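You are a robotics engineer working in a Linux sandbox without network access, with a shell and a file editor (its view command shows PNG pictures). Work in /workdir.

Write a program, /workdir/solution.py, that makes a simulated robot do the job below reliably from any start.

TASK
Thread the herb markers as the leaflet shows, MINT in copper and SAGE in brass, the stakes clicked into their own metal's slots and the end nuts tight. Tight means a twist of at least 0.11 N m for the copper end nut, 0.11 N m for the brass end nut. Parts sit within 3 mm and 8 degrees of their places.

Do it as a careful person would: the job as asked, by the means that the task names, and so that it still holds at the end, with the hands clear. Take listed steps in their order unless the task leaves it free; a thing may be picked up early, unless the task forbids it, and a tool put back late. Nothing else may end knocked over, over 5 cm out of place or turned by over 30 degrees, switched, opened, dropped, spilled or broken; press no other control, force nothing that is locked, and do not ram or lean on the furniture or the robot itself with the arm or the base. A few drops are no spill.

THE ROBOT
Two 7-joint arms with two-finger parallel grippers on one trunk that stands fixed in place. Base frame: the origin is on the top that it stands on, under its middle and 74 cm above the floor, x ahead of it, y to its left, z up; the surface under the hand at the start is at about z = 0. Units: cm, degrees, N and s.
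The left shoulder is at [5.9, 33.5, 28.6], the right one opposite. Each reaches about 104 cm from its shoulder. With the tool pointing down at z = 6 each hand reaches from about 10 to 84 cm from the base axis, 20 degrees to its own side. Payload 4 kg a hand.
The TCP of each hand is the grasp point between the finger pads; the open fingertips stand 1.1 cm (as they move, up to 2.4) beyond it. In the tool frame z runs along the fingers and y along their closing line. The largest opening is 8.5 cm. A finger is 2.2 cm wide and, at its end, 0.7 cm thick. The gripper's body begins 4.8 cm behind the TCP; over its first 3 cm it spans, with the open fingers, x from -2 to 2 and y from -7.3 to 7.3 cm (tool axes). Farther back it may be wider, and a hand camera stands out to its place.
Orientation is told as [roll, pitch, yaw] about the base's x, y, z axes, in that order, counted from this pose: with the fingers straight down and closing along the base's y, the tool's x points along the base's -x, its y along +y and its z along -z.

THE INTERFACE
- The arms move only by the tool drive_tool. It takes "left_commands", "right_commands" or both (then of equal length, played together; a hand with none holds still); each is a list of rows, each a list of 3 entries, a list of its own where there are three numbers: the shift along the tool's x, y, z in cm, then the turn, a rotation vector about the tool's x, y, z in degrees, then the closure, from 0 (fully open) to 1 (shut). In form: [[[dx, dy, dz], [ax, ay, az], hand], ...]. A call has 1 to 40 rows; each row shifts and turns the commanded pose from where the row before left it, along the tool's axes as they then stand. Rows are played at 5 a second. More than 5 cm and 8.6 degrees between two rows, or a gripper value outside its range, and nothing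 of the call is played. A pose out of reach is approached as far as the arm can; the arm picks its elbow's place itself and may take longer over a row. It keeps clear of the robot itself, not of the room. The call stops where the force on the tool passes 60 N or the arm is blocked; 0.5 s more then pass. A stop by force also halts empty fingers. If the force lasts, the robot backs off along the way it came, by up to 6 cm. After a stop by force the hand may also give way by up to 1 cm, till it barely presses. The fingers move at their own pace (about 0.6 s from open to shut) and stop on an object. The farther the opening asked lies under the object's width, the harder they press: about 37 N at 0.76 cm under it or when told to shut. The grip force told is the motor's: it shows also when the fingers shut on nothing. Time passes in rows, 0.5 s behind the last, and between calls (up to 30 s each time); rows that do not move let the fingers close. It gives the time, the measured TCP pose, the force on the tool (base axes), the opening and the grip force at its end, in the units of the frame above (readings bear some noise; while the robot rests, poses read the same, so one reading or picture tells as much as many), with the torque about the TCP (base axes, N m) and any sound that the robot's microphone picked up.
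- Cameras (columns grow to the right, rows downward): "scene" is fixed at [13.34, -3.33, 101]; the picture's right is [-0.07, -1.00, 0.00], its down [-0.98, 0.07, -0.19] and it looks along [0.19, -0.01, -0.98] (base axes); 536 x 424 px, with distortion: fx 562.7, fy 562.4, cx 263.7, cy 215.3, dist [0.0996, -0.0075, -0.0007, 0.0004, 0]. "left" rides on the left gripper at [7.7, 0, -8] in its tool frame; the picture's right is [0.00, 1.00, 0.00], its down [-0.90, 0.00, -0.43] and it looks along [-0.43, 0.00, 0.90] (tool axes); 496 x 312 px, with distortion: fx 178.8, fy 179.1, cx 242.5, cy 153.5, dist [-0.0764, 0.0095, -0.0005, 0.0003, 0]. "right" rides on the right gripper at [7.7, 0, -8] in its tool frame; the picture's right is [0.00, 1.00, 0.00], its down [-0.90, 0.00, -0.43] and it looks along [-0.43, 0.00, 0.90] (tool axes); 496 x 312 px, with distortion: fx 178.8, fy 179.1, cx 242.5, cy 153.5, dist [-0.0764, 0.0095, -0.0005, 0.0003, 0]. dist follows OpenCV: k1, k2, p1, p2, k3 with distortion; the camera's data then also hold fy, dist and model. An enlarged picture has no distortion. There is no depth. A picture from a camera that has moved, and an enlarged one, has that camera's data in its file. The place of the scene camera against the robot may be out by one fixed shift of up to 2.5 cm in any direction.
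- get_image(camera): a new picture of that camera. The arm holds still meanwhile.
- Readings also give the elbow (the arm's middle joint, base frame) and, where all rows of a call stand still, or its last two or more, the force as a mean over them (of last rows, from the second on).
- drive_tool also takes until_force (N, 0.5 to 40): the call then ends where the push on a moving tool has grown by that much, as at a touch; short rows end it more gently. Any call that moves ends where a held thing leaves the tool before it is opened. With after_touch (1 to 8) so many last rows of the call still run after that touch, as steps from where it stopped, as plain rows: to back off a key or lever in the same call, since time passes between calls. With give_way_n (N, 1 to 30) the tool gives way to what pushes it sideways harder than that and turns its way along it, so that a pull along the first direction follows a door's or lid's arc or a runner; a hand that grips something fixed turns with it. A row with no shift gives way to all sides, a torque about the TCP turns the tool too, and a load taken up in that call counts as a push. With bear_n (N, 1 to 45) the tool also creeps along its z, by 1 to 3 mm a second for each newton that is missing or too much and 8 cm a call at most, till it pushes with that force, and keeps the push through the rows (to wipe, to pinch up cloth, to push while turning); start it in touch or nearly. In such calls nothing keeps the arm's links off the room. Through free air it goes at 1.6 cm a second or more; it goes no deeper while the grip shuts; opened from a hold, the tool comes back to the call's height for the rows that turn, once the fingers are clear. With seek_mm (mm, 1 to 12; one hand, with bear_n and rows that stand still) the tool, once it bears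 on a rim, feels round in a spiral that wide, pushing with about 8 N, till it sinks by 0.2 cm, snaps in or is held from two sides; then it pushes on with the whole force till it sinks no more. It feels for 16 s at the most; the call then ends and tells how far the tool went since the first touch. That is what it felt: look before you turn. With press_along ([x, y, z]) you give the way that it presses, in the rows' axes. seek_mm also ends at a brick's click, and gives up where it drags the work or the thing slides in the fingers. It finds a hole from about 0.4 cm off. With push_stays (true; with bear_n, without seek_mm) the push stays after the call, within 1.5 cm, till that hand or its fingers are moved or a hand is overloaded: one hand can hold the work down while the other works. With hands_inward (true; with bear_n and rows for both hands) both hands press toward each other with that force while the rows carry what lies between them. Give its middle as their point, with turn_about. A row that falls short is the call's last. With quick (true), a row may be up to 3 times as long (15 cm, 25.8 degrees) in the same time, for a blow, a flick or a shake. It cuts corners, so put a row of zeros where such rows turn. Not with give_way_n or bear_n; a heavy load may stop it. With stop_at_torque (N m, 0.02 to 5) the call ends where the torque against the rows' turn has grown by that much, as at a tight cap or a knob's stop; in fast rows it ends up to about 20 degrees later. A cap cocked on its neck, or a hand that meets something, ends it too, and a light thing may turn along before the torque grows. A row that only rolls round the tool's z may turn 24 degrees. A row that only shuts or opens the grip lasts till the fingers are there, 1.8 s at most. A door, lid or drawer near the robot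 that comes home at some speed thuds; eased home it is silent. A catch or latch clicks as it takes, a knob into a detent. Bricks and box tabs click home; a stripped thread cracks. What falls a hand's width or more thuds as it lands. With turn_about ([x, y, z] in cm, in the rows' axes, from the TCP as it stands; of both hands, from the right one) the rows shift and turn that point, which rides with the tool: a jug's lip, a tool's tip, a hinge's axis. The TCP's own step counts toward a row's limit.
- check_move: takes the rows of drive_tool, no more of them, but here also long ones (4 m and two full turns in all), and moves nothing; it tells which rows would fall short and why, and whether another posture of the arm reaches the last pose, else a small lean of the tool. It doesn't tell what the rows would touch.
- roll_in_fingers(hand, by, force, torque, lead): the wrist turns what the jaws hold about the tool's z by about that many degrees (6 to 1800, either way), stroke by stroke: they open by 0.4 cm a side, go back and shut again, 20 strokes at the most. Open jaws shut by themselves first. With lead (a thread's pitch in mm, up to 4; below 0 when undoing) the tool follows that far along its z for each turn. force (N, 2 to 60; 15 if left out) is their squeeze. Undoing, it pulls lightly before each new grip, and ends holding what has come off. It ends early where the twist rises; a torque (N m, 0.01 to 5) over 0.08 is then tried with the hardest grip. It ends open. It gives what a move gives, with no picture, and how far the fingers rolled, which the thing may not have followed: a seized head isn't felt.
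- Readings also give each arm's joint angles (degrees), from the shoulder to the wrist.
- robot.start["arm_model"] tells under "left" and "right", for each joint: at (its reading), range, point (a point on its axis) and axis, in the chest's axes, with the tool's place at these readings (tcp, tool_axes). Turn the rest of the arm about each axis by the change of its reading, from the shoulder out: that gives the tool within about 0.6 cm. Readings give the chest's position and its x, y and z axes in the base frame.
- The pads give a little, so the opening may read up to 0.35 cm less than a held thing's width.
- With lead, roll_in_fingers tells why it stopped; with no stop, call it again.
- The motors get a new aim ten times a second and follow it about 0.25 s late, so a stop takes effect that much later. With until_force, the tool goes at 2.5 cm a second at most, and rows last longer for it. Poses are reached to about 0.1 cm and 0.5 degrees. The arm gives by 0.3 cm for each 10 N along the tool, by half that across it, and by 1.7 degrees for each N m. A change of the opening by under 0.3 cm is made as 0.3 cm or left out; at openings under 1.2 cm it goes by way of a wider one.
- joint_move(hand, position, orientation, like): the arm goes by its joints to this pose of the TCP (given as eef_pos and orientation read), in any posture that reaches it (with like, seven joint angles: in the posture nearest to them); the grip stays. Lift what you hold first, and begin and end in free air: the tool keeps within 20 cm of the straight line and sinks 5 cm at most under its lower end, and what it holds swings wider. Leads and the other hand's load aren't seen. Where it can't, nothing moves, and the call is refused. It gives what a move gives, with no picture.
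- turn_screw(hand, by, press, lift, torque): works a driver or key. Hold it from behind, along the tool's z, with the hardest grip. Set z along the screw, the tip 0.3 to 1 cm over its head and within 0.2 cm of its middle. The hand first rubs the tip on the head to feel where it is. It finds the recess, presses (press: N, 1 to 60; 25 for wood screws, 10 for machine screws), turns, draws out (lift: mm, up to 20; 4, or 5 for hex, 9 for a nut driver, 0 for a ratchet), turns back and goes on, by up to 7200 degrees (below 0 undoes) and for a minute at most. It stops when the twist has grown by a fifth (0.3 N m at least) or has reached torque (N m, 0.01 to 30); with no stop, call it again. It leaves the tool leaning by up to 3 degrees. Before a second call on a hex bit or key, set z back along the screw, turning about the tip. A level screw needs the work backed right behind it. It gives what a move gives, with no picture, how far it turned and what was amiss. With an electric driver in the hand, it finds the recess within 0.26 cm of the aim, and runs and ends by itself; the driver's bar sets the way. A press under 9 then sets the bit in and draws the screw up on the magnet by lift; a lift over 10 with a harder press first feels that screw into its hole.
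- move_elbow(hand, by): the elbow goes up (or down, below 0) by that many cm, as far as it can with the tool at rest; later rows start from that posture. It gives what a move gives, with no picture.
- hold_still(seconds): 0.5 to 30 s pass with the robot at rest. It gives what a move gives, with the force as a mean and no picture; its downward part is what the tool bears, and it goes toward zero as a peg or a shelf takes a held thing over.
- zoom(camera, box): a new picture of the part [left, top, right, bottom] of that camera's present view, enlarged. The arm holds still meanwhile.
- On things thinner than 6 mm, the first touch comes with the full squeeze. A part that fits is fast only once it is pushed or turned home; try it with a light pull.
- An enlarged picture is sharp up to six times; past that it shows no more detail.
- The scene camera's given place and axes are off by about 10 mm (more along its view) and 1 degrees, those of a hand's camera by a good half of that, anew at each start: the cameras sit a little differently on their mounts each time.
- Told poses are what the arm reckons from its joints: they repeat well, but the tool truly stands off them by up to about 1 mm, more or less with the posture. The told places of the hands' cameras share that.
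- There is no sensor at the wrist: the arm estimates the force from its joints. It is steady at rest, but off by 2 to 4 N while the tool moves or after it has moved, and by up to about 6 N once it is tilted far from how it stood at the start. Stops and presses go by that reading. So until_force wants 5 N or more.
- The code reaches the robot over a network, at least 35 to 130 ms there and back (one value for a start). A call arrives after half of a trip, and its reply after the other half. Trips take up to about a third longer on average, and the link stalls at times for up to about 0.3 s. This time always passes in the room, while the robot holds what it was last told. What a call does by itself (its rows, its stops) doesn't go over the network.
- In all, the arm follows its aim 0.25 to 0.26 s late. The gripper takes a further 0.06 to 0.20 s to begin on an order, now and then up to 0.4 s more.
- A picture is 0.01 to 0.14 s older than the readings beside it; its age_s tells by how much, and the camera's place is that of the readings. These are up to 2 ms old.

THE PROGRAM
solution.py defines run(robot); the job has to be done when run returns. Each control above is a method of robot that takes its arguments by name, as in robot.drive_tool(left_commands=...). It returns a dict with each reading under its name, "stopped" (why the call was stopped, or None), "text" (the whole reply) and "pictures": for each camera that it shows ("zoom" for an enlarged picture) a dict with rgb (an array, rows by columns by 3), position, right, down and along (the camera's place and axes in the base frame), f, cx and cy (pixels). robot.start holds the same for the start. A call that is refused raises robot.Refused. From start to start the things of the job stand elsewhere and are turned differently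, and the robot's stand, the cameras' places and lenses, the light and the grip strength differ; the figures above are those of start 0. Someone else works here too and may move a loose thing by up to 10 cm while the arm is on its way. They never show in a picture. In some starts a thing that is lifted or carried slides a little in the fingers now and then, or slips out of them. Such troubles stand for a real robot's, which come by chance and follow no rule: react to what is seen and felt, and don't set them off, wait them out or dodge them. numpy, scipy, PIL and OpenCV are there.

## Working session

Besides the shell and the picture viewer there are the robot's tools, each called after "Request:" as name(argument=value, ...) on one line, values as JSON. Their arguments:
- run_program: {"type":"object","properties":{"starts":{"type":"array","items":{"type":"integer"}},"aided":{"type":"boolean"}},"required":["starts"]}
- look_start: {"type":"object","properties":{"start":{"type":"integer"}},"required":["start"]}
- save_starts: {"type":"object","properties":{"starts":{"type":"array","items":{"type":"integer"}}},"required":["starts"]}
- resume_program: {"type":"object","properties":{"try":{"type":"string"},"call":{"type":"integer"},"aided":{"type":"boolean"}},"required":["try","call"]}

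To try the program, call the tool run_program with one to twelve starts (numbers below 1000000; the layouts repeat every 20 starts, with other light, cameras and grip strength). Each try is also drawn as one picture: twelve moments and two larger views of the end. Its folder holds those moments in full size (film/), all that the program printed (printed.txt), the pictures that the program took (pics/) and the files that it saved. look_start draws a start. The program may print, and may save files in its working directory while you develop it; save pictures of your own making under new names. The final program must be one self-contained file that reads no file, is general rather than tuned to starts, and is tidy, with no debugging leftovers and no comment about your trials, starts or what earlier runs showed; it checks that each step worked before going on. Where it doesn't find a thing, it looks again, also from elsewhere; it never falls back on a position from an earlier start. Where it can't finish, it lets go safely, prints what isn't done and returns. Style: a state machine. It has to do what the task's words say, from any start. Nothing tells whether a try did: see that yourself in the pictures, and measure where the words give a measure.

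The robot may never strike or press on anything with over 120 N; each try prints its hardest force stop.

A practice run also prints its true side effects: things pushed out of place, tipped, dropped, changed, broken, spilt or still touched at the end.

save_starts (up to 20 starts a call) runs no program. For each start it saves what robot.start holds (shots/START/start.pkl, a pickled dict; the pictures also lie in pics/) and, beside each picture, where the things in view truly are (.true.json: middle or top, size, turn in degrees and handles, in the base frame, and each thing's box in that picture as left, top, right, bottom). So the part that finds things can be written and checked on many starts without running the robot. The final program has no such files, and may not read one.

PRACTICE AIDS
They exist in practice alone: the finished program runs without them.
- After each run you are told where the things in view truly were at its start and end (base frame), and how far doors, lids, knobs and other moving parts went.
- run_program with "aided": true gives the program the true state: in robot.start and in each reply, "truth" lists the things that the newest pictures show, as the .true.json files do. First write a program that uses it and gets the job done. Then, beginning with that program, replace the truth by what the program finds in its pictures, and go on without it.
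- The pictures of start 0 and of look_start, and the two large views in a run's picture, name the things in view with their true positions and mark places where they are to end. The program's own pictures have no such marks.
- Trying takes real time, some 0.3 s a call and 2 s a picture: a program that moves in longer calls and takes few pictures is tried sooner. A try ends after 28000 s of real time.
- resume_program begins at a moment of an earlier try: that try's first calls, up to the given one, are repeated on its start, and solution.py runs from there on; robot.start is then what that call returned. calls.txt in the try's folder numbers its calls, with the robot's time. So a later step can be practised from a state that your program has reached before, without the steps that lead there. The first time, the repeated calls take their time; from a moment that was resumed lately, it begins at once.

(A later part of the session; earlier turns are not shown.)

```bash
cd /workdir && cat dev/l_plan.py
```

```text
# ---------------------------------------------------------------- planning grasps

Grasp = collections.namedtuple("Grasp", "cost tool hover posture opening width held")
LEANS = np.arange(-25.0, 61.0, 5.0)
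LEANING_UPS = np.column_stack([np.sin(np.radians(LEANS)), 0 * LEANS, -np.cos(np.radians(LEANS))])
APPROACH, LIFT = 6.0, 7.0
WIDEST, OFF_CENTRE = 1.9, 0.9
STAKE_LEANS = (0, 10, -10, 18, -18, 30, -30, 45, -45)
STAKE_GRIPS = ([(COLLAR / 2, x, COLLAR_WIDTH, 3 * abs(x)) for x in (0, 0.7, -0.7)]
               + [(along, 0, ROD_WIDTH, 3 + along / 2) for along in (2.8, 4.5, 6.5)])


def padded_hand(*gaps):
    """The hand at several openings, with room to spare round all but its pads."""
    balls = np.unique(np.vstack([hand_balls(gap) for gap in gaps]), axis=0)
    return balls + np.outer(balls[:, 3] > 0, (0, 0, 0, 0.5))


def swept(tools, width, spare, backs):
    """The hand at each tool pose, both open and shut on a width, and open on its way there from so far back."""
    on_the_way = [place_balls(tools @ pose(place=-back * Z), padded_hand(width + spare)) for back in backs]
    return np.concatenate([place_balls(tools, padded_hand(width, width + spare)), *on_the_way], axis=1)


def readiness(kind, held, width):
    """A held part's tilt as a share of what threading allows; infinite if it is held badly in another way."""
    held = kind.righted(held, -Z)
    tips = carry(inverse(held), grid((-PAD_HALF, PAD_HALF), (-width / 2, width / 2), [fingertip(width)]))
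    if tips[:, 2].min() < 0.05 - kind.half or width > WIDEST or abs(held[0, 3]) > OFF_CENTRE:
        return np.inf
    return angle_between(held[:3, 2], -Z) / (8 if kind.shape is NUT else 18)


def landings(kind, held, width):
    """For each lean of the tool, the cost of putting a held part down like that, and the TCP's height for it."""
    ups = LEANING_UPS @ held[:3, :3]
    upright = np.abs(ups[:, 2]) if kind.reversible else ups[:, 2]
    lying = np.abs(ups[:, :2]).max(axis=1) if kind.letter else np.linalg.norm(ups[:, :2], axis=1)
    tilts = np.degrees(np.arccos(np.clip([upright, lying], -1, 1)))
    costs = np.where(tilts <= 20, (tilts / 12) ** 2 + [[0], [8]], 14 + tilts / 10).min(axis=0)
    resting = kind.depth(ups) - LEANING_UPS @ held[:3, 3]
    pads = PAD_HALF * np.abs(LEANING_UPS[:, 0]) - fingertip(width) * LEANING_UPS[:, 2]
    drops = np.maximum(pads + 0.15 - resting, 0.03)
    return costs + (LEANS / 45) ** 2 + 2 * drops + 12 * (drops > 0.6), resting + drops


def stake_balls(held):
    return np.column_stack([carry(held, np.linspace(*STAKE_ENDS, 14)), np.full(14, 0.7)])


def stake_landings(held):
    lowest = (LEANING_UPS @ stake_balls(held)[:, :3].T).min(axis=1)
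    return 6 * np.abs(LEANING_UPS @ held[:3, 2]), 1.0 - lowest


def prospect(kind, held, width):
    """What it will cost to get a part that is held like this on to its rod."""
    tilt = readiness(kind, held, width)
    return 3 * tilt if tilt < 0.7 else 4 + landings(kind, held, width)[0].min()


def pinches(kind, frame):
    """Closing lines for the fingers: each with the part's width, its axes once squeezed, and a cost."""
    axes = frame[:3, :3]
    if kind.letter:
        lines = [(sign * axis, 2 * kind.half) for axis in axes.T for sign in (1, -1)]
    else:
        level = unit(np.cross(axes[:, 2], Z) + 1e-3 * np.cross(axes[:, 2], X))
        lines = [(line, 2 * kind.radius) for line in turn(axes[:, 2], np.arange(0, 360, 15)) @ level]
        lines += [(sign * axes[:, 2], 2 * kind.half) for sign in (1, -1)]
    for line, width in lines:
        slope = abs(angle_between(line, Z) - 90)
        for share in ((1, 0.5, 0) if kind.letter and slope > 10 else (1,)) if slope < 42 else ():
            levelled = unit(line * (1, 1, share))
            yield levelled, width, swing(line, levelled) @ axes, slope * (0.06 - 0.04 * share)
        for askew in (-30, -15, 15, 30, 45) if slope < 10 and (kind.letter or abs(axes[2, 2]) < 0.5) else ():
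            crooked = turn(Z, askew) @ line
            yield crooked, 2 * kind.depth(crooked @ axes), axes, 10


def plan_grasp(rig, hand, spot):
    """The grasp of a part that promises the least trouble, or None."""
    kind, options = spot.kind, []
    for line, width, axes, cost in pinches(kind, spot.frame):
        down = unit(line * line[2] - Z)
        for lean in np.arange(-30, 61, 5):
            rotation = np.column_stack([np.cross(line, down), line, down]) @ turn(Y, lean)
            held = pose(rotation.T @ axes, (0, 0, fingertip(width) - kind.hold))
            repeats = sum(turn_between(pose(rotation), tool) < 35 for tool in spot.grasps)
            own = cost + (lean / 50) ** 2 + 3 * repeats
            outlook = min(prospect(kind, shifted(held, x * X), width) for x in (-0.4, 0, 0.4))
            options.append((own + outlook, own, rotation, axes, width))
    near = {name: [block for block in blocks if block.distance(spot.place) < (16 if isinstance(name, Spot) else 40)]
            for name, blocks in rig.things.items() if name is not spot}
    floors = near.pop("workspace") + near.pop("boards")
    unsure = [block for name in list(near) if name == "cloths" or isinstance(name, Spot) and not name.kind
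              for block in near.pop(name)]
    things = [block for blocks in near.values() for block in blocks] + rig.robot_blocks(hand)
    deeper = np.array([0, 0.3, 0.6, -0.35] if kind.letter else [0, 0.3, -0.2])
    offsets, best = grid((0, 0.4, -0.4, 0.7, -0.7, 1, -1), kind.hold + deeper), Grasp(np.inf, *[None] * 6)
    for bound, own, rotation, axes, width in sorted(options, key=lambda option: option[0]):
        if bound >= best.cost:
            break
        tool = pose(rotation, spot.place - rotation[:, 2] * (fingertip(width) - kind.hold))
        posture, strain = rig.posture(hand, [tool @ pose(place=-APPROACH * Z), tool, shifted(tool, LIFT * Z)])
        if bound + strain >= best.cost:
            continue
        for spare in (1.6, 0.8):
            helds = [pose(rotation.T @ axes, (x, 0, fingertip(width) - depth)) for x, depth in offsets]
            tools = np.array([pose(axes, spot.place) @ inverse(held) for held in helds])
            balls = swept(tools, width, spare, (1.2, 3, APPROACH))
            over_floor, room, leeway = clearance(balls, floors), clearance(balls, things), clearance(balls, unsure)
            costs = (own + strain + 0.8 * (spare < 1) + np.abs(offsets[:, 0]) + np.abs(offsets[:, 1] - kind.hold)
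                     + 6 * np.maximum(0.28 - over_floor, 0) + 1.5 * np.maximum(1 - np.minimum(room, leeway), 0)
                     + 15 * (leeway < 0.05) + 1.5 * (offsets[:, 1] < 0) + 10 * (np.abs(offsets[:, 0]) > OFF_CENTRE)
                     + 10 * (np.minimum(over_floor - 0.05, room) < 0.05))
            for k in np.flatnonzero((over_floor > 0) & (room > -0.1)):
                cost = costs[k] + prospect(kind, helds[k], width)
                if cost < best.cost:
                    hover = tools[k] @ pose(place=-APPROACH * Z)
                    best = Grasp(cost, tools[k], hover, posture, width + spare, width, helds[k])
    return best if best.tool is not None else None


def righting_strain(rig, hand, kind, part):
    """What it will cost to take a lying part from the side of its top, so that it can be stood up."""
    costs = [8.0]
    for yaw in heading(part[:3, 2]) + np.array([0, 180] if kind.reversible else [0]):
        for rotation in (downward(yaw + 180, -25), downward(yaw, 55)):
            tools = [pose(rotation, part[:3, 3] - rotation[:, 2] * back) for back in (2.2 + APPROACH, 2.2)]
            if rig.hand_room(hand, tools, 3.4, ("workspace", "boards"), NO_LOAD).min() > 0.8:
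                costs.append(rig.posture(hand, tools)[1])
    return min(costs)


def plan_set_down(rig, bench, hand, kind, held, width):
    """Tool poses above and at a free place for a part (as upright as can be) or a stake (as flat), and a posture."""
    costs, heights = landings(kind, held, width) if kind else stake_landings(held)
    hand_shape, strains, best = padded_hand(width, width + 1.4), {}, (np.inf, None, None)
    floors, things = rig.things["workspace"] + rig.things["boards"], rig.blocks(but=("workspace", "boards"))
    places = bench.free_places(rig.tool(hand)[:3, 3])
    pairs = [(cost + far, k, place) for far, place in places for k, cost in enumerate(costs)]
    for rank, (bound, k, place) in enumerate(sorted(pairs, key=lambda pair: pair[0])):
        if bound + rank / 50 >= best[0]:
            break
        rotations = [downward(yaw, LEANS[k]) for yaw in range(0, 360, 30)]
        lying = kind and abs((rotations[0] @ held[:3, 2])[2]) < 0.7
        tools = [pose(axes, place - (axes @ held[:3, 3]) * (1, 1, 0) + heights[k] * Z) for axes in rotations]
        rooms = clearance(place_balls(tools, np.vstack([hand_shape, rig.loads[hand]])), things + rig.robot_blocks(hand))
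        for tool, over_floor, room in zip(tools, clearance(place_balls(tools, hand_shape), floors), rooms):
            if over_floor > 0.1 and room > 0.3:
                poses, key = [shifted(tool, LIFT * Z), tool], (*place, round(heading((tool @ held)[:3, 2])))
                posture, strain = rig.posture(hand, poses)
                cost = bound + max(1.5 - room, 0) + strain
                if lying and cost < best[0]:
                    if key not in strains:
                        strains[key] = righting_strain(rig, hand, kind, tool @ held)
                    cost += strains[key]
                best = min(best, (cost, poses, posture), key=lambda row: row[0])
    if best[1] is None:
        raise OutOfReach("there is no place to put it down")
    return best[1:]


def rod_grasps(held):
    """Poses in a held stake's frame from which the other hand can take its rod end on, closing across the blade."""
    if carry(inverse(held), 2 * Z)[2] > COLLAR + 0.9 or abs(held[1, 2]) > 0.5:
        return []
    holder = [block.moved(inverse(held)) for block in hand_blocks(3.5)]
    grasps = [pose(np.column_stack([-side * X, side * Y, -Z]), Z * (ROD_TIP + PALM + 0.6)) for side in (1, -1)]
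    return [grasp for grasp in grasps if clearance(place_balls(grasp, hand_balls(2.5)), holder).min() > 0.3]


def stake_pinches(stake):
    """Ways to grasp a lying stake, as a cost, a width and a tool pose: from both sides, or by the collar's faces."""
    axis = stake[:3, 2]
    for side, roll, lean, sunk, (along, x, width, bother) in itertools.product(
            (1, -1), (0, 12, -12, 24, -24), STAKE_LEANS, (0.6, 0.4, 0.18), STAKE_GRIPS):
        line = side * turn(axis, roll) @ unit(np.cross(Z, axis))
        rotation = np.column_stack([-side * axis, line, side * np.cross(line, axis)]) @ turn(Y, lean)
        yield (bother + abs(lean) / 15 + abs(roll) / 10 + 2 * (side < 0) + 4 * (0.6 - sunk), width,
               pose(rotation, carry(stake, Z * along) + rotation @ (x, 0, sunk - fingertip(width))))
    over_blade, beside_blade = grid((0, -0.6, 0.6), [-0.37]), grid((-PAD_HALF - 0.37, PAD_HALF + 0.37), (0.5, 0.1))
    for side, spin, roll in itertools.product((1, -1), (0, 90, 180, 270), (0, 20, -20)):
        down = stake[:3, :3] @ turn(Z, spin + roll) @ X
        rotation = np.column_stack([side * np.cross(axis, down), side * axis, down])
        for x, sunk in (over_blade if spin % 180 else beside_blade) if down[2] < -0.6 else ():
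            yield (3 + abs(roll) / 20 + abs(x) - sunk, COLLAR,
                   pose(rotation, carry(stake, Z * COLLAR / 2) + rotation @ (x, 0, sunk - fingertip(COLLAR))))


def plan_stake_grasp(rig, hand, metal, stake):
    """The grasp of a lying stake: one from which it can be handed over or, failing that, moved to a better place."""
    ways, options = list(stake_pinches(stake)), []
    blocks = [block for block in rig.blocks(but=(metal,)) + rig.robot_blocks(hand) if block.distance(stake[:3, 3]) < 45]
    for width, spare in itertools.product((COLLAR_WIDTH, COLLAR, ROD_WIDTH), (1.4, 0.8)):
        costs, _, tools = zip(*(way for way in ways if way[1] == width))
        balls = swept(tools, width, spare, (2.5, APPROACH))
        for cost, tool, room in zip(costs, tools, clearance(balls, blocks)):
            if room > 0.05:
                awkward = not all(rod_grasps(shifted(inverse(tool) @ stake, x * X)) for x in (-0.3, 0.3))
                options.append((cost + (spare < 1) + 6 * awkward + 5 * max(0.25 - room, 0),
                                [tool @ pose(place=-APPROACH * Z), tool, shifted(tool, LIFT * Z)], width, spare))
    (hover, tool, _), posture, width, spare = rig.choose(hand, options)
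    return Grasp(0, tool, hover, posture, width + spare, width, inverse(tool) @ stake)


def plan_hand_over(rig, giver, held):
    """The giver's pose and posture for offering a stake's rod, and the taker's grasp in the stake's frame."""
    taker, side, best = OTHER[giver], rig.arms[giver].side, (np.inf, None)
    spins = np.array([0, 180]) - heading(held[1, :3])
    for z, x, y, yaw, tilt, spin, grasp in itertools.product(
            (23, 28, 33), (27, 33, 39), (6, 14, 22), (0, 25, -25), (35, 50), spins, rod_grasps(held)):
        stake = pose(turn(Z, yaw) @ turn(X, side * tilt) @ turn(Z, spin), (x, side * y, z))
        giving, taking = stake @ inverse(held), [stake @ grasp @ pose(place=-9 * Z), stake @ grasp]
        if giving[2, 2] > 0 or best[0] < 1 + z / 50:
            continue
        room = min(clearance(place_balls(giving, np.vstack([hand_balls(3.5), stake_balls(held)])), rig.blocks()).min(),
                   clearance(place_balls(taking, hand_balls(2.5)), rig.blocks()).min())
        if room > 2.5:
            posture, strain = rig.posture(giver, [giving, giving @ pose(place=-APPROACH * Z)])
            if strain + z / 50 < best[0]:
                cost = strain + rig.posture(taker, taking)[1] + z / 50
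                best = min(best, (cost, (giving, posture, grasp)), key=lambda pair: pair[0])
    if best[1] is None:
        raise OutOfReach("there is no place to hand the stake over")
    return best[1]
```

```bash
cd /workdir && cat dev/k_bench.py dev/c_room.py
```

```text
# ---------------------------------------------------------------- what is known of the bench

WORKSPACE = [TABLE, Block.between((-50, 55, 0), (100, 90, 150))]
UNKNOWN = Block.between((10, -70, 0), (70, 70, 20))


class Spot:
    """Something bead-sized. Its kind and pose are known once it has been looked at closely."""

    def __init__(self, place, tint, contrast=1.0):
        self.place, self.tint, self.faintness = place, tint, max(1 - contrast / 0.3, 0)
        self.kind = self.frame = None
        self.looks, self.grasps = [], []

    def doubt(self, kind):
        """How unlikely it is that a closer look will show this kind of part."""
        return kind.unlike(self.tint) + 1.5 * self.faintness + 1.2 * len(self.looks) + 2.0 * (self.kind is not None)

    def block(self):
        if self.kind is None:
            return Block(pose(place=self.place), (0, 0, 0), 1.35)
        if self.kind.letter:
            return Block(self.frame, (0.8, 0.8, 0.8), 0.25)
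        return Block(self.frame, (0, 0, self.kind.half - 0.5), self.kind.radius + 0.15)


class Bench:
    """The things on the table; it tells the rig what is in the way of its arms and cameras."""

    def __init__(self, rig):
        self.rig, self.jig, self.leaflet, self.back_wall, self.cloths = rig, None, [], [], []
        self.boards, self.stakes, self.stacks, self.spots = {}, {}, {}, []
        rig.things = {"workspace": WORKSPACE, "unknown": [UNKNOWN]}

    def seat(self, metal):
        return self.jig @ pose(place=(SLOT_OFFSET if metal == "copper" else -SLOT_OFFSET, 0, 0))

    def stack_height(self, metal):
        return COLLAR + sum(2 * kind.half for kind in self.stacks[metal])

    def board_blocks(self, spare=0.0):
        return [Block.between((-x - spare, -y - spare, -5), (x + spare, y + spare, 0), self.boards[side])
                for side, (x, y) in BOARD_HALVES.items()]

    def publish(self):
        rails = [Block.between((x - 0.7, -1.3, 0), (x + 0.7, 8.7, 1.9), self.boards["right"]) for x in (4.5, -5.0)]
        jig = [Block.between((-8.15, -3.35, -JIG_TOP), (8.15, 3.35, 0), self.jig),
               Block.between((-9, -4.7, -JIG_TOP), (9, 4.7, 0.6 - JIG_TOP), self.jig)]
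        things = {"workspace": WORKSPACE + self.back_wall, "boards": self.board_blocks(0.25), "rails": rails,
                  "jig": jig, "leaflet": self.leaflet, "cloths": self.cloths}
        things.update({spot: [spot.block()] for spot in self.spots})
        for metal, frame in self.stakes.items():
            things[metal] = [Block.between((-0.7, -0.1, -BLADE), (0.7, 0.1, 0), frame, 0.2),
                             Block.between((0, 0, 0), (0, 0, ROD_TIP), frame, 0.45),
                             Block(frame @ pose(place=Z * COLLAR / 2), (0, 0, 0), 1.2)]
        for metal in self.stacks:
            things[metal] = [Block.between((0, 0, 0), (0, 0, ROD_TIP - 0.2), self.seat(metal), 0.3),
                             Block.between((-1, -1, 0), (1, 1, self.stack_height(metal)), self.seat(metal))]
        self.rig.things = things
        self.rig.screens = [Block.between((-7.9, -3.1, -JIG_TOP), (7.9, 3.1, -0.15), self.jig), *self.leaflet,
                            *(block for metal in self.stacks for block in things[metal])]

    def edge_distance(self, points):
        """How far points lie outside the nearer board, seen from above."""
        flat = np.asarray(points) * (1, 1, 0) - 2.5 * Z
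        return np.min([block.distance(flat) for block in self.board_blocks()], axis=0)

    def floors(self, point):
        """The heights of what a part at this place may lie on."""
        if point[2] > JIG_TOP:
            return [JIG_TOP]
        outside = self.edge_distance(point)
        return [0.0] if outside > 1.7 else [BOARD_TOP] if outside < -0.6 else [0.0, BOARD_TOP]

    # --- taking in pictures

    def find_fixtures(self, overviews, wide_views):
        jig, share = find_level(JIG, overviews, (8, -35), (60, 35), JIG_TOP, np.arange(0, 180, 3))
        if share < 0.65:
            raise Setback("the jig is not to be seen")
        self.jig = copper_first(jig, overviews)
        if not self.find_surroundings(overviews, wide_views):
            raise Setback("a board or the leaflet is not to be seen")

    def find_surroundings(self, overviews, wide_views):
        """Finds the boards, the leaflet and the cloths; tells whether they were to be seen."""
        boards = {side: find_board(side, overviews) for side in HANDS}
        leaflet, contrast = find_leaflet(wide_views)
        if min(share for _, share in boards.values()) < 0.6 or contrast < 0.08:
            return False
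        self.boards = {side: frame for side, (frame, _) in boards.items()}
        self.leaflet = [Block.between((0, -21, 0), (20, 21, 30.6), leaflet, 0.5)]
        self.back_wall = [Block.between((leaflet[0, 3] + 18, -150, 0), (150, 150, 150))]
        self.publish()
        self.cloths = [Heaps(overviews + wide_views, self.rig.screens + self.board_blocks())]
        self.publish()
        return True

    def track_jig(self, view):
        """Follows the jig in a new picture; gives how far a corner of it has moved, or None if it is not seen."""
        jig, share = jig_near(self.jig, view)
        if share < JIG_MATCH:
            stacks, view = [block for metal in self.stacks for block in self.rig.things[metal]], copy.copy(view)
            view.screens = [screen for screen in view.screens if screen not in stacks]
            middle, yaws = self.jig[:2, 3], heading(self.jig[:3, 0]) + np.arange(-90, 90, 3)
            rough, rough_share = find_level(JIG, [view], middle - 22, middle + 22, JIG_TOP, yaws)
            view.screens += [block.moved(rough @ inverse(self.jig)) for block in stacks]
            jig, share = jig_near(rough, view)
            if rough_share < (0.65 if share < JIG_MATCH else 0.4):
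                return None
        moved = np.linalg.norm(carry(jig, JIG_CORNERS) - carry(self.jig, JIG_CORNERS), axis=1).max()
        self.jig = jig
        self.publish()
        return moved

    def track_boards(self, view):
        for side, (x, y) in BOARD_HALVES.items():
            if view.shows(carry(self.boards[side], grid((-x, 0, x), (-y, 0, y), [0]))).mean() > 0.7:
                frame, share = find_board(side, [view])
                if share > 0.7:
                    self.boards[side] = frame

    def note_stake(self, metal, frame):
        """Takes down where a loose stake lies; with no pose, its place is not known any more."""
        self.stakes.pop(metal, None)
        if frame is not None:
            self.stakes[metal] = frame
        self.publish()

    def take_in(self, view, middle, stake_height):
        """Brings the loose things up to date from an overview round a place."""
        low, high = np.maximum(middle[:2] - 32, LOW), np.minimum(middle[:2] + 32, HIGH)
        for metal in (metal for metal in WORDS if metal not in self.stacks):
            known, found = self.stakes.get(metal), stake_in(view, metal, low, high, stake_height)
            if known is None:
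                self.note_stake(metal, found)
            elif found is None:
                self.note_stake(metal, None if view.shows(carry(known, STAKE_LINE)).all() else known)
            elif np.abs(carry(found, STAKE_ENDS) - carry(known, STAKE_ENDS)).max() > 2:
                self.note_stake(metal, found)
        solid = self.rig.blocks(but=("workspace", "boards", *self.spots))
        fresh = []
        for place, colour, contrast in spots_in(view, low, high, 1.6):
            floor = max(self.floors(place))
            place = place + (view.place - place) * (floor + 1.2 - place[2]) / (view.place[2] - place[2]) - 0.3 * Z
            if min(block.distance(place + 0.6 * Z) for block in solid) > 0.45:
                fresh.append(Spot(place, tint_of(colour), contrast))
        for place, colour, _ in spots_in(view, self.jig[:2, 3] - 12, self.jig[:2, 3] + 12, JIG_TOP + 0.9):
            x, y, _ = np.abs(carry(inverse(self.jig), place))
            if x < 7.5 and y < 2.8 and np.hypot(x - SLOT_OFFSET, y) > 1.7:
                fresh.append(Spot(place, tint_of(colour), 0.0))
        kept = []
        for spot in self.spots:
            twins = [new for new in fresh if np.linalg.norm(new.place - spot.place) < 1.3]
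            slanted = angle_between(view.place - spot.place, Z) > 24
            if twins and np.linalg.norm(twins[0].tint - spot.tint) < 0.25:
                fresh = [new for new in fresh if new not in twins]
                spot.faintness = min(spot.faintness, twins[0].faintness)
                kept.append(spot)
            elif not view.shows(spot.place + grid((-2, 0, 2), (-2, 0, 2), [0])).all():
                kept.append(spot)
            elif slanted and np.linalg.norm(tint_at([view], spot.place + 0.3 * Z) - spot.tint) < 0.3:
                kept.append(spot)
        lying = [block for metal in self.stakes for block in self.rig.things[metal]]
        self.spots = [spot for spot in kept + fresh if all(block.distance(spot.place + Z) > 1.5 for block in lying)]
        self.publish()

    def likeliest(self, kind, patience):
        """The spot to try for a kind of part; with more patience, less likely ones are looked at, and more often."""
        known = [spot for spot in self.spots if spot.kind is kind]
        if known:
            return min(known, key=lambda spot: len(spot.grasps))
        open_spots = [spot for spot in self.spots if spot.doubt(kind) < 2.3 + patience]
        return min(open_spots, key=lambda spot: spot.doubt(kind), default=None)

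    def identify(self, spot, views):
        floors = self.floors(spot.place)
        found = recognise(views, spot.place, spot.tint, floors)
        solid = [block for name in ("jig", *self.stacks) for block in self.rig.things[name]]
        if found and min(block.distance(found[1][:3, 3]) for block in solid) > 0.45:
            spot.kind, frame, level = found
            depth = spot.kind.depth(frame[2, :3])
            if level:
                frame[2, 3] = min(floors, key=lambda floor: abs(floor + depth - frame[2, 3] - 0.1)) + depth
            spot.frame, spot.place = spot.kind.righted(frame, Z), frame[:3, 3]
            self.spots = [other for other in self.spots
                          if other is spot or np.linalg.norm(other.place - spot.place) > 2.0]
            self.publish()

    def add(self, spot):
        self.spots.append(spot)
        self.publish()

    def remove(self, spot):
        self.spots = [other for other in self.spots if other is not spot]
        self.publish()

    def free_places(self, near):
        """Places where a part can be put down and picked up again from straight above, with their costs."""
        places = grid(np.arange(14, 50, 2.0), np.arange(-42, 43, 2.0), [0.0])
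        outside = self.edge_distance(places)
        places[outside < 0, 2] = BOARD_TOP
        room = np.min([block.distance(places + Z) for block in self.rig.blocks(but=("workspace", "boards"))], axis=0)
        from_jig = self.rig.things["jig"][0].distance(places + Z)
        from_arms = np.minimum(*(np.linalg.norm((places - self.rig.arms[h].shoulder)[:, :2], axis=1) for h in HANDS))
        costs = np.linalg.norm((places - near)[:, :2], axis=1) / 25
        costs += np.maximum(5 - room, 0) / 2 + np.maximum(9 - from_jig, 0) / 3
        costs += np.maximum(3.5 - np.abs(outside), 0) / 2 + np.maximum(14 - TRUNK[1].distance(places + Z), 0) / 4
        costs[(room < 2.6) | (np.abs(outside) < 2.2) | (from_arms < 28)] = np.inf
        chosen = []
        while len(chosen) < 24 and np.isfinite(costs.min()):
            chosen.append((costs.min(), places[costs.argmin()]))
            costs[np.linalg.norm(places - chosen[-1][1], axis=1) < 4.5] = np.inf
        return chosen


# ---------------------------------------------------------------- room to move in

class Block:
    """A box with rounded edges; with zero sides it is a capsule or a ball."""

    def __init__(self, frame, half, radius=0.0):
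        self.frame, self.half, self.radius = frame, np.array(half, float), radius

    @classmethod
    def between(cls, low, high, frame=np.eye(4), radius=0.0):
        low, high = np.array(low, float), np.array(high, float)
        return cls(frame @ pose(place=(low + high) / 2), np.abs(high - low) / 2, radius)

    @classmethod
    def capsule(cls, a, b, radius):
        a, b = np.array(a, float), np.array(b, float)
        return cls(pose(swing(Z, b - a), (a + b) / 2), (0, 0, np.linalg.norm(b - a) / 2), radius)

    def moved(self, frame):
        return Block(frame @ self.frame, self.half, self.radius)

    def distance(self, points):
        over = np.abs((points - self.frame[:3, 3]) @ self.frame[:3, :3]) - self.half
        return np.linalg.norm(np.maximum(over, 0), axis=-1) + np.minimum(over.max(axis=-1), 0) - self.radius

    def hides(self, eye, points):
        """Which of the points lie behind or in this block as seen from the eye."""
        back, half = inverse(self.frame), self.half + self.radius
        start = carry(back, eye)
        rays = carry(back, points) - start
        rays[np.abs(rays) < 1e-9] = 1e-9
        a, b = (-half - start) / rays, (half - start) / rays
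        enters, leaves = np.minimum(a, b).max(axis=-1), np.maximum(a, b).min(axis=-1)
        return (enters < leaves) & (enters < 1) & (leaves > 0)


OPEN = 8.5
PAD_HALF, PAD_THICK = 1.1, 0.75
PALM = -4.8
CAMERA = np.array([7.7, 0.0, -8.0])


def fingertip(gap):
    """How far the fingertips stand beyond the TCP at an opening."""
    return 5.7 * np.sqrt(1 - (gap / 11.4 - 0.105) ** 2) - 3.28


def hand_balls(gap):
    """The hand as rows of x, y, z and radius in the tool frame."""
    tip, inner = fingertip(gap), gap / 2
    pad = grid(np.linspace(-PAD_HALF, PAD_HALF, 5), (inner, inner + PAD_THICK),
               tip - np.array([0, 0.4, 0.9, 1.5, 2.2, 3.0]), [0.0])
    knuckle, elbow = np.array([0, inner + 1.1, tip - 4.3, 1.1]), np.array([0, 4.6 + 0.15 * gap, -6.5, 1.5])
    link = np.linspace(knuckle, elbow, 4)
    half = np.vstack([pad, link + (0.7, 0, 0, 0), link - (0.7, 0, 0, 0),
                      [(0, 1.2, -6.9, 2.1), (0, 3.4, -7.5, 2.1), (6.0, 2.4, -15.7, 2.8)]])
    body = [(8.4, 0, -9.9, 2.4), (5.5, 0, -11, 2.0), (-3.6, 0, -10.5, 2.2), (0, 0, -11.5, 4.1)]
    wrist = [(0, 0, z, 4.6) for z in (-16, -21, -26)]
    return np.vstack([half, half * (1, -1, 1, 1), body, wrist])


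def hand_blocks(gap):
    """The hand and wrist as an obstacle for the other arm."""
    tip, outer = fingertip(gap), gap / 2 + PAD_THICK
    return [Block.between((-PAD_HALF, -outer, tip), (PAD_HALF, outer, tip - 3.5)),
            Block.between((-1, -outer - 1.5, tip - 4.2), (1, outer + 1.5, -5), radius=1.0),
            Block.between((-1, -6.3, -5.5), (1, 6.3, -9), radius=1.0),
            Block.between((0, -2.5, -10), (8.4, 2.5, -16), radius=2.5), Block.capsule((0, 0, -11), (0, 0, -31), 5)]


def hand_screens(gap):
    """Blocks that cover what the hand hides from its own camera."""
    tip, inner = fingertip(gap), gap / 2
    blocks = [Block.between((-2.1, -7.5, -10), (2.1, 7.5, PALM + 0.1))]
    for side in (1, -1):
        blocks += [Block.between((-1.17, side * (inner + 0.04), tip + 0.07), (1.17, side * (inner + 0.9), tip - 3.8)),
                   Block.between((-2.0, side * (inner - 0.1), tip - 3.7), (2.0, side * (inner + 4.5), PALM))]
    return blocks


def clearance(balls, blocks):
    """The least distance from rows of balls (the last two axes) to any of the blocks."""
    gaps = [(block.distance(balls[..., :3]) - balls[..., 3]).min(axis=-1) for block in blocks]
    return np.min(gaps, axis=0) if gaps else np.full(balls.shape[:-2], 99.0)


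def place_balls(frames, balls):
    frames = np.asarray(frames).reshape(-1, 4, 4)
    centres = balls[:, :3] @ frames[:, :3, :3].transpose(0, 2, 1) + frames[:, None, :3, 3]
    return np.concatenate([centres, np.broadcast_to(balls[:, 3:], centres.shape[:2] + (1,))], axis=-1)


def arm_balls(arm, joints):
    """The outer half of the upper arm, the forearm and the wrist, for rows of joint angles."""
    elbows, wrists, _ = arm.forward(joints)
    upper = np.linspace((arm.shoulder + elbows) / 2, elbows, 4, axis=1)
    centres = np.concatenate([upper, np.linspace(elbows, wrists, 7, axis=1)[:, 1:]], axis=1)
    return np.concatenate([centres, np.full(centres.shape[:2] + (1,), 5.5)], axis=-1)


TABLE = Block.between((-60, -150, -20), (150, 150, 0))
TRUNK = [Block.capsule((-2, 0, 0), (-2, 0, 110), 4.0), Block.between((-10, -4.5, 0), (7, 4.5, 13))]
```

```bash
cd /workdir && cat dev/j_parts.py
```

```text
# ---------------------------------------------------------------- telling the small parts apart

def oval(half_x, half_y, first, last):
    angles = np.radians(np.linspace(first, last, 15))
    return [*zip(half_x * np.cos(angles), half_y * np.sin(angles))]


STROKES = {
    "M": [[(-.45, -.45), (-.42, .45), (0, -.45), (.42, .45), (.45, -.45)]],
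    "I": [[(0, -.45), (0, .45)]],
    "N": [[(-.35, -.45), (-.34, .45), (.34, -.45), (.35, .45)]],
    "T": [[(-.37, .44), (.37, .44)], [(0, .44), (0, -.45)]],
    "S": [[(.31, .3), (.2, .43), (0, .46), (-.21, .41), (-.3, .25), (-.21, .1), (.25, -.04), (.35, -.22), (.26, -.4),
           (0, -.46), (-.24, -.41), (-.35, -.28)]],
    "A": [[(-.41, -.45), (0, .47), (.41, -.45)], [(-.27, -.17), (.27, -.17)]],
    "G": [oval(.41, .45, 40, 320) + [(.42, -.28), (.42, -.05), (.1, -.05)]],
    "E": [[(.33, .44), (-.32, .44), (-.32, -.44), (.36, -.44)], [(-.32, 0), (.3, 0)]],
    "O": [oval(.42, .45, 0, 360)],
    "R": [[(-.38, -.45), (-.38, .44), (.1, .44), (.28, .37), (.33, .2), (.27, .04), (.1, -.04), (-.38, -.04)],
          [(.08, -.04), (.36, -.45)]],
    "hole": [oval(.2, .2, 0, 360), [(-.1, 0), (.1, 0)]],
}
DARK_MARKS = ("I", "N", "A", "O", "hole")
FACE_STEPS = np.linspace(-0.77, 0.77, 18)
FACES = [(X, Z), (Y, Z), (-X, Z), (-Y, Z), (Z, X), (-Z, X)]
FACE_POINTS = np.array([0.9 * out + grid(-FACE_STEPS, FACE_STEPS) @ [up, np.cross(up, out)] for out, up in FACES])
UPENDINGS = [swing(Z, out).round() for out, _ in FACES]
SHADINGS = unit(np.vstack([np.ones(len(FACE_STEPS) ** 2), grid(FACE_STEPS, FACE_STEPS).T]))


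def unshaded(values):
    """Values at a face's sample points, less their mean and their even slope."""
    return values - SHADINGS.T @ (SHADINGS @ values)


def pattern(mark, blur):
    """The brightness that a mark gives a face at its sample points."""
    lines = [np.int32(np.round(100 + np.array(line) * (100, -100))) for line in STROKES[mark]]
    canvas = np.float32(cv2.polylines(np.zeros((201, 201), np.uint8), lines, False, 255, 19))
    ink = sample(cv2.GaussianBlur(canvas, (0, 0), 100 * blur), 100 + 100 * grid(FACE_STEPS, FACE_STEPS)[:, ::-1])
    return unit(unshaded(ink)) * (-1 if mark in DARK_MARKS else 1)


PATTERNS = {mark: pattern(mark, 0.06) for mark in STROKES}
OUTSIDE_HOLE = np.interp(np.linalg.norm(grid(FACE_STEPS, FACE_STEPS), axis=1), (0.3, 0.45), (0.4, 1))


def faces_seen(frame, views):
    """Each view with a face of the cube that it shows, and that face's share of all that is shown."""
    rows = []
    for view, (k, (out, _)) in itertools.product(views, enumerate(FACES)):
        facing = unit(carry(inverse(frame), view.place) - 0.9 * out) @ out
        if facing > 0.17 and view.shows(carry(frame, FACE_POINTS[k, ::5])).mean() > 0.8:
            rows.append((view, k, np.sqrt(facing)))
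    return [(view, k, weight / sum(row[2] for row in rows)) for view, k, weight in rows]


def face_misses(frames, faces, letter):
    """For each pose of a lettered cube, what its marks leave unexplained in the colours of its faces."""
    rows = []
    for view, k, weight in faces:
        colours = unshaded(view.colours(FACE_POINTS[k] @ frames[:, :3, :3].transpose(0, 2, 1) + frames[:, None, :3, 3]))
        colours /= np.sqrt((colours ** 2).sum(axis=(1, 2), keepdims=True) + 500)
        mark = PATTERNS[letter if k < 4 else "hole"]
        ink = unit(np.maximum(mark @ colours, 0) + 1e-6)
        heed = np.sqrt(weight / 2) * (1 if k < 4 else OUTSIDE_HOLE[:, None])
        rows.append((heed * (colours - mark[:, None] * ink[:, None])).reshape(len(frames), -1))
    return np.hstack(rows) if rows else np.ones((len(frames), 1))


def align_cube(frame, views, letter, moves, rounds):
    """Moves a cube by the given small moves till its marks lie on the pictures'; gives its pose and match."""
    faces = faces_seen(frame, views)
    probes = np.vstack([np.zeros(len(moves)), np.eye(len(moves)), -np.eye(len(moves))])

    def moved(amounts):
        steps, frames = amounts @ moves, np.tile(frame, (len(amounts), 1, 1))
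        frames[:, :3, :3] = Rotation.from_rotvec(steps[:, 3:], degrees=True).as_matrix() @ frame[:3, :3]
        frames[:, :3, 3] += steps[:, :3]
        return frames

    for _ in range(rounds):
        misses = face_misses(moved(probes), faces, letter)
        slopes = np.subtract(*np.split(misses[1:], 2)) / 2
        step = np.linalg.solve(slopes @ slopes.T + 2e-4 * np.eye(len(moves)), -slopes @ misses[0])
        frames = moved(np.outer((0, 0.5, 1, 2, 4), step))
        matches = 1 - (face_misses(frames, faces, letter) ** 2).sum(axis=1)
        frame = frames[matches.argmax()]
        if matches.max() - matches[0] < 3e-4:
            break
    return frame, float(matches.max())


def letter_match(letter, frame, view):
    """How well the sides of an upright cube show a letter."""
    sides = [face for face in faces_seen(frame, [shrunk(view, frame[:3, 3], 3.0, 0.04)]) if face[1] < 4]
    return 1 - (face_misses(frame[None], sides, letter) ** 2).sum() / max(sum(face[2] for face in sides), 1e-6)


def read_cube(views, seeds, tint, moves):
    """The kind, pose and match of the cube that fits best in marks and colour, from poses of its bare outline."""
    found = []
    for seed in seeds:
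        seen = tint_at(views, seed[:3, 3])
        for kind in sorted(CUBES.values(), key=lambda kind: kind.unlike(seen))[:3]:
            handicap = 0.025 * kind.unlike(seen) + 0.25 * min(np.linalg.norm(seen - tint), 0.5)
            found += [(handicap, kind, seed @ pose(upending), 0) for upending in UPENDINGS]
    for keep, rounds in ((len(found), 2), (8, 4), (3, 10)):
        found = [(handicap, kind, *align_cube(frame, views, kind.letter, moves, rounds))
                 for handicap, kind, frame, _ in found[:keep]]
        found.sort(key=lambda row: row[0] - row[3] - 0.01 * row[2][2, 2])
    return found[0][1:]


def tint_of(rgb):
    """A colour as a point whose angle is its hue and whose distance from nought is its strength."""
    red, green, blue = np.log(np.asarray(rgb) + 6)
    return np.array([red - (green + blue) / 2, 0.866 * (green - blue)])


def tint_at(views, point):
    discs = [shrunk(view, point, 0.7, 0.07).rgb for view in views]
    band = np.abs(np.hypot(*(np.indices(discs[0].shape[:2]) - len(discs[0]) // 2)) - 7.5) < 2
    return tint_of(np.median(np.vstack([disc[band] for disc in discs]), axis=0))


class Kind:
    """A sort of small part. Its frame lies in its middle, with z up its hole.

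    Its tint may vary by the spread, along and across its hue; glass takes on colour from what lies under it.
    """

    SIZES = {CUBE: (0.9, 0.9, 0.2), GLASS: (0.6, 0.92, 0.3), NUT: (0.9, 0.84, 0.6)}

    def __init__(self, name, shape, hue, strength, letter=None):
        self.name, self.shape, self.hue, self.strength, self.letter = name, shape, hue, strength, letter
        self.half, self.radius, self.hold = self.SIZES[shape]
        self.reversible = shape is GLASS or letter in ("I", "N", "O")
        self.spread = (0.16, 0.14) if shape is GLASS else (0.08 + 0.22 * strength, 0.07 + 0.05 * strength)

    def unlike(self, tint):
        return float(np.linalg.norm((turn(Z, -self.hue)[:2, :2] @ tint - (self.strength, 0)) / self.spread))

    def depth(self, up):
        """How far the part reaches below its middle, with the way up given in its own axes."""
        up = np.abs(up)
        if self.letter:
            return self.half * up.sum(axis=-1)
        return self.half * up[..., 2] + self.radius * np.hypot(up[..., 0], up[..., 1])

    def righted(self, frame, up):
        """The frame, turned over if the part looks the same both ways and its z then comes nearer to up."""
        return frame @ pose(turn(X, 180)) if self.reversible and frame[:3, 2] @ up < 0 else frame


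CUBES = {letter: Kind(f"{letter} bead", CUBE, hue, strength, letter) for letter, hue, strength in (
    ("M", 0, 0.73), ("A", 35, 0.93), ("I", 54, 1.0), ("G", 131, 0.53), ("T", 179, 0.84), ("E", 217, 0.75),
    ("S", 271, 0.54), ("N", 323, 0.34), ("O", 0, 0.0), ("R", 217, 0.1))}
GLASS_BEAD = Kind("glass bead", GLASS, 127, 0.26)
NUTS = {"copper": Kind("copper end nut", NUT, 25, 0.7), "brass": Kind("brass end nut", NUT, 50, 0.83)}
KINDS = [*CUBES.values(), GLASS_BEAD, *NUTS.values()]


def tiltings(tilts, step):
    """Rotations that tip z by each of the angles in all directions, about a step apart."""
    return [turn(turn(Z, side) @ X, tilt) for tilt in tilts
            for side in np.linspace(0, 360, max(int(360 * np.sin(np.radians(tilt)) / step), 1), endpoint=False)]


LEVEL_CUBES = list(turn(Z, np.arange(0, 90, 4.5)))
TIPPED_CUBES = [tip @ spin for tip in tiltings((22, 33, 44), 11) for spin in turn(Z, np.arange(0, 90, 10.0))]
LYING_ROUNDS, TIPPED_ROUNDS = tiltings([90], 10), tiltings((25, 35, 45, 60), 10)
FREE_MOVES = np.diag([0.03, 0.03, 0.05, 2, 2, 2])
LEVEL_MOVES = FREE_MOVES[[0, 1, 2, 5]]
CUBE_MATCH, ROUND_MATCH, OUTLINE_MATCH = 0.78, 0.37, 0.42


def recognise(views, point, tint, floors):
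    """The kind and pose of the part near a point and whether it lies level, or None if there is no such thing.

    Floors are the heights of what it may lie on; where there are several, it may lean from one on to another.
    """
    kinds = sorted(KINDS, key=lambda kind: kind.unlike(tint))[:3]
    small = [shrunk(view, point, 3.0, 0.04) for view in views]

    def seeds(shape, rotations, rise, level, most):
        return [seed for floor in (floors if level else floors[:1]) for seed in search_plane(
            shape, views, point[:2] - 2.8, point[:2] + 2.8, floor + rise, rotations, 0.06, most, 0.2)]

    def cube(level):
        starts = (seeds(PLAIN_CUBE, LEVEL_CUBES, 0.85, True, 3)
                  if level else seeds(PLAIN_CUBE, TIPPED_CUBES, 1.2, False, 6))
        kind, frame, match = read_cube(small, starts, tint, LEVEL_MOVES if level else FREE_MOVES)
        return match - CUBE_MATCH - 0.03 * (not level), kind, frame, level

    def round_part(level):
        found, freedom = [], (0.3, 0.3, 0.15, 0.01, 0.01, 8) if level else (0.3, 0.3, 0.15, 8, 8, 8)
        for sorts in ([GLASS_BEAD], [*NUTS.values()]):
            shape, half, radius = sorts[0].shape, sorts[0].half, sorts[0].radius
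            starts = (seeds(shape, [np.eye(3)], half, True, 2) + seeds(shape, LYING_ROUNDS, radius, True, 2)
                      if level else seeds(shape, TIPPED_ROUNDS, half + 0.35, False, 4))
            frame, match = best_fit(shape, starts, views, freedom, (0.1, 0.07, 0.05, 0.04), np.eye(3))
            found += [(match - 0.07 * kind.unlike(tint_at(views, frame[:3, 3])), kind, frame) for kind in sorts]
        match, kind, frame = max(found, key=lambda row: row[0])
        return match - ROUND_MATCH - 0.1 * (not level), kind, frame, level

    for reader in [cube] + [round_part] * any(not kind.letter for kind in kinds):
        found = reader(True)
        if len(floors) > 1 or found[0] < 0.05:
            found = max(found, reader(False), key=lambda row: row[0])
        if found[0] > 0 and found[1].unlike(tint_at(views, found[2][:3, 3])) < 3.5:
            return found[1:]
    return None


def follow(kind, frame, view):
    """The part's pose, if the view shows it close to a pose and at the same height."""
    shifts, turns = np.arange(-0.5, 0.51, 0.05), np.arange(-6, 7, 3) if kind.letter else [0]
    steps = grid(shifts, shifts, [0], [0], [0], turns)
    found = search_steps(kind.shape, [frame], view, steps, pose(place=frame[:3, 3]))
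    found, share = fit(kind.shape, found, [view], (0.1, 0.1, 0.02, 0.01, 0.01, 3), (0.08, 0.05, 0.04), np.eye(3))
    return found if share > 0.35 and kind.unlike(tint_at([view], found[:3, 3])) < 6 else None


def in_fingers(kind, frame, view, leeway):
    """The pose of a held part. Unless it seems to have shifted by over the leeway, it is taken not to have slid."""
    axes = view.tool[:3, :3]
    steady, steady_share = fit(kind.shape, frame, [view], (0.2, 0.04, 0.01, 0.01, 0.01, 0.01),
                               (0.15, 0.1, 0.06, 0.04, 0.03), axes)
    steps = grid(np.arange(-0.96, 1, 0.04), [0], np.arange(-0.9, 1, 0.1), [0], np.arange(-30, 33, 5), [0])
    seed = search_steps(kind.shape, [frame], view, steps, pose(axes, frame[:3, 3]), 2.6, 0.03)
    sight = unit(seed[:3, 3] - view.place)
    slid, share = best_fit(kind.shape, [shifted(seed, far * sight) for far in (-0.6, -0.3, 0, 0.3, 0.6)], [view],
                           (0.2, 0.04, 0.2, 0.5, 3, 0.5), (0.06, 0.04, 0.03), axes)
    if max(share, steady_share) < 0.35:
        return None
    still = np.linalg.norm((steady - frame)[:3, 3]) < leeway
    alike = np.linalg.norm(np.cross((slid - steady)[:3, 3], sight)) < 0.08 and turn_between(slid, steady) < 8
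    return steady if (still and alike) or steady_share > share - (0.2 if still else -0.02) else slid


# ---------------------------------------------------------------- the stakes

ON_RAILS = 2.8
STAKE_ENDS = np.outer((-BLADE, ROD_TIP), Z)
STAKE_LINE = np.linspace(STAKE_ENDS[0] + 0.4 * Z, STAKE_ENDS[1] - 0.4 * Z, 33)


def in_metal(view, metal, point):
    """The same view, showing only what is thin and has the colour of a metal."""
    red, green, blue = np.moveaxis(np.log(view.smooth + 6), -1, 0)
    brush = np.ones((int(2.6 * view.scale(point)),) * 2, np.uint8)
    ruddy, golden = (cv2.morphologyEx(np.maximum(warmth, max(np.median(warmth), wood)), cv2.MORPH_TOPHAT, brush)
                     for warmth, wood in ((red - green, 0.13), (green - blue, 0.2)))
    own = ruddy - 0.4 * golden if metal == "copper" else golden - 0.7 * ruddy
    tinted = copy.copy(view)
    tinted.rgb = tinted.smooth = np.dstack([255 * np.clip((own - 0.04) / 0.12, 0, 1)] * 3)
    return tinted


def metal_share(frame, tinted):
    """How much of a lying stake's length has the metal's colour."""
    points = carry(frame, STAKE_LINE)[:, None] + np.outer((-0.2, 0, 0.2), unit(np.cross(frame[:3, 2], Z)))
    return float((tinted.colours(points)[..., 0] * tinted.shows(points)).max(axis=1).mean() / 255)


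def lying(yaws, slopes):
    """Rotations of a lying stake, with its blade flat or on edge."""
    return [turn(Z, yaw) @ turn(Y, slope) @ np.column_stack([Y, Z, X]) @ turn(Z, spin)
            for yaw, slope, spin in itertools.product(yaws, slopes, (0, 75))]


def stake_in(view, metal, low, high, height):
    """The rough pose of a stake that lies in an overview, or None."""
    tinted = in_metal(view, metal, np.append((low + high) / 2, height))
    seed = search_plane(STAKE, [view, tinted], low, high, height, lying(range(0, 360, 3), [0]), 0.17)[0]
    frame = fit(STAKE, seed, [view, tinted], (0.5, 0.5, 0.5, 0.01, 0.01, 3), (0.3, 0.2), np.eye(3))[0]
    return frame if metal_share(frame, tinted) > 0.5 else None


def rolled(frame, views):
    """A stake's pose with the blade rolled as the views show it, and the share of its outline that fits."""
    found = [fit(STAKE, frame @ pose(turn(Z, spin)), views, (0.1, 0.1, 0.1, 1, 1, 10), (0.1, 0.06, 0.04))
             for spin in range(-80, 81, 20)]
    return max(found, key=lambda pair: pair[1] - 0.02 * (turn_between(pair[0], frame) > 10))


def locate_stake(metal, guess, views):
    """The exact pose of a lying stake from close views, or None."""
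    middle, tinted = guess[:2, 3], [in_metal(view, metal, guess[:3, 3]) for view in views]
    rotations = lying(heading(guess[:3, 2]) + grid((0, 180), np.arange(-6, 7, 2)).sum(axis=1), range(-14, 15, 7))
    seeds = [seed for height in (0.9, 1.8, ON_RAILS)
             for seed in search_plane(STAKE, views + tinted, middle - 12, middle + 12, height, rotations, 0.13, 2)]
    frame = best_fit(STAKE, seeds, views + tinted, (0.5, 1, 0.5, 6, 3, 15), (0.3, 0.2, 0.1, 0.06))[0]
    frame, share = rolled(frame, views)
    return frame if share > 0.4 and max(metal_share(frame, view) for view in tinted) > 0.5 else None


def offered_stake(frame, giver_view, taker_view):
    """The pose of a stake that is held by its collar, as both hands' cameras see it, or None."""
    collar, axes, views = carry(frame, Z * COLLAR / 2), giver_view.tool[:3, :3], [giver_view, taker_view]
    shifts = np.arange(-0.8, 0.81, 0.1)
    steps = grid(shifts, [0], shifts, [0], np.arange(-20, 20.1, 0.5), [0])
    seed = search_steps(STAKE, [frame], taker_view, steps, pose(axes, collar), 8.0, 0.06)
    found = best_fit(STAKE, [frame, seed], views, (0.3, 0.3, 0.3, 4, 4, 4), (0.2, 0.1, 0.06, 0.04), about=collar)[0]
    found, share = rolled(found, views)
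    return found if share > 0.35 else None


def hanging_stake(frame, view):
    """The pose of a stake that is held by its rod, or None. It may have slid, swung and rolled between the pads."""
    steps = grid([0], [0], np.arange(-0.6, 1.6, 0.1), [0], np.arange(-15, 15.1, 0.25), [0])
    pads = view.tool @ pose(place=0.5 * Z)
    freedom, pivot = (0.001, 0.02, 0.1, 0.5, 3, 4), (pads[:3, :3], pads[:3, 3])
    seeds = [frame, search_steps(STAKE, [frame], view, steps, pads, 4.5)]
    swung = best_fit(STAKE, seeds, [view], freedom, (0.06, 0.04, 0.03, 0.02), *pivot)[0]
    seeds = [swung @ pose(turn(Z, spin)) for spin in range(-32, 33, 4)]
    found, share = best_fit(STAKE, seeds, [view], freedom, (0.04, 0.03, 0.02), *pivot)
    return found if share > 0.35 else None


def on_axis(kind, frame, view):
    """The pose of a part on its rod or a stake (no kind) in its slot, if it is seen at or just above a pose."""
    shape, turns = (kind.shape, np.arange(-45, 45, 3) if kind.letter else [0]) if kind else (STAKE, [0])
    shifts = (-0.05, 0, 0.05)
    seed = search_steps(shape, [frame], view, grid(shifts, shifts, np.arange(-0.1, 0.8, 0.1), [0], [0], turns), frame)
    found, share = best_fit(shape, [seed, frame], [view], (0.03, 0.03, 0.1, 0.5, 0.5, 3), (0.08, 0.05, 0.04))
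    if kind and kind.letter:
        return found if share > OUTLINE_MATCH and letter_match(kind.letter, found, view) > 0.7 else None
    return found if share > OUTLINE_MATCH else None
```

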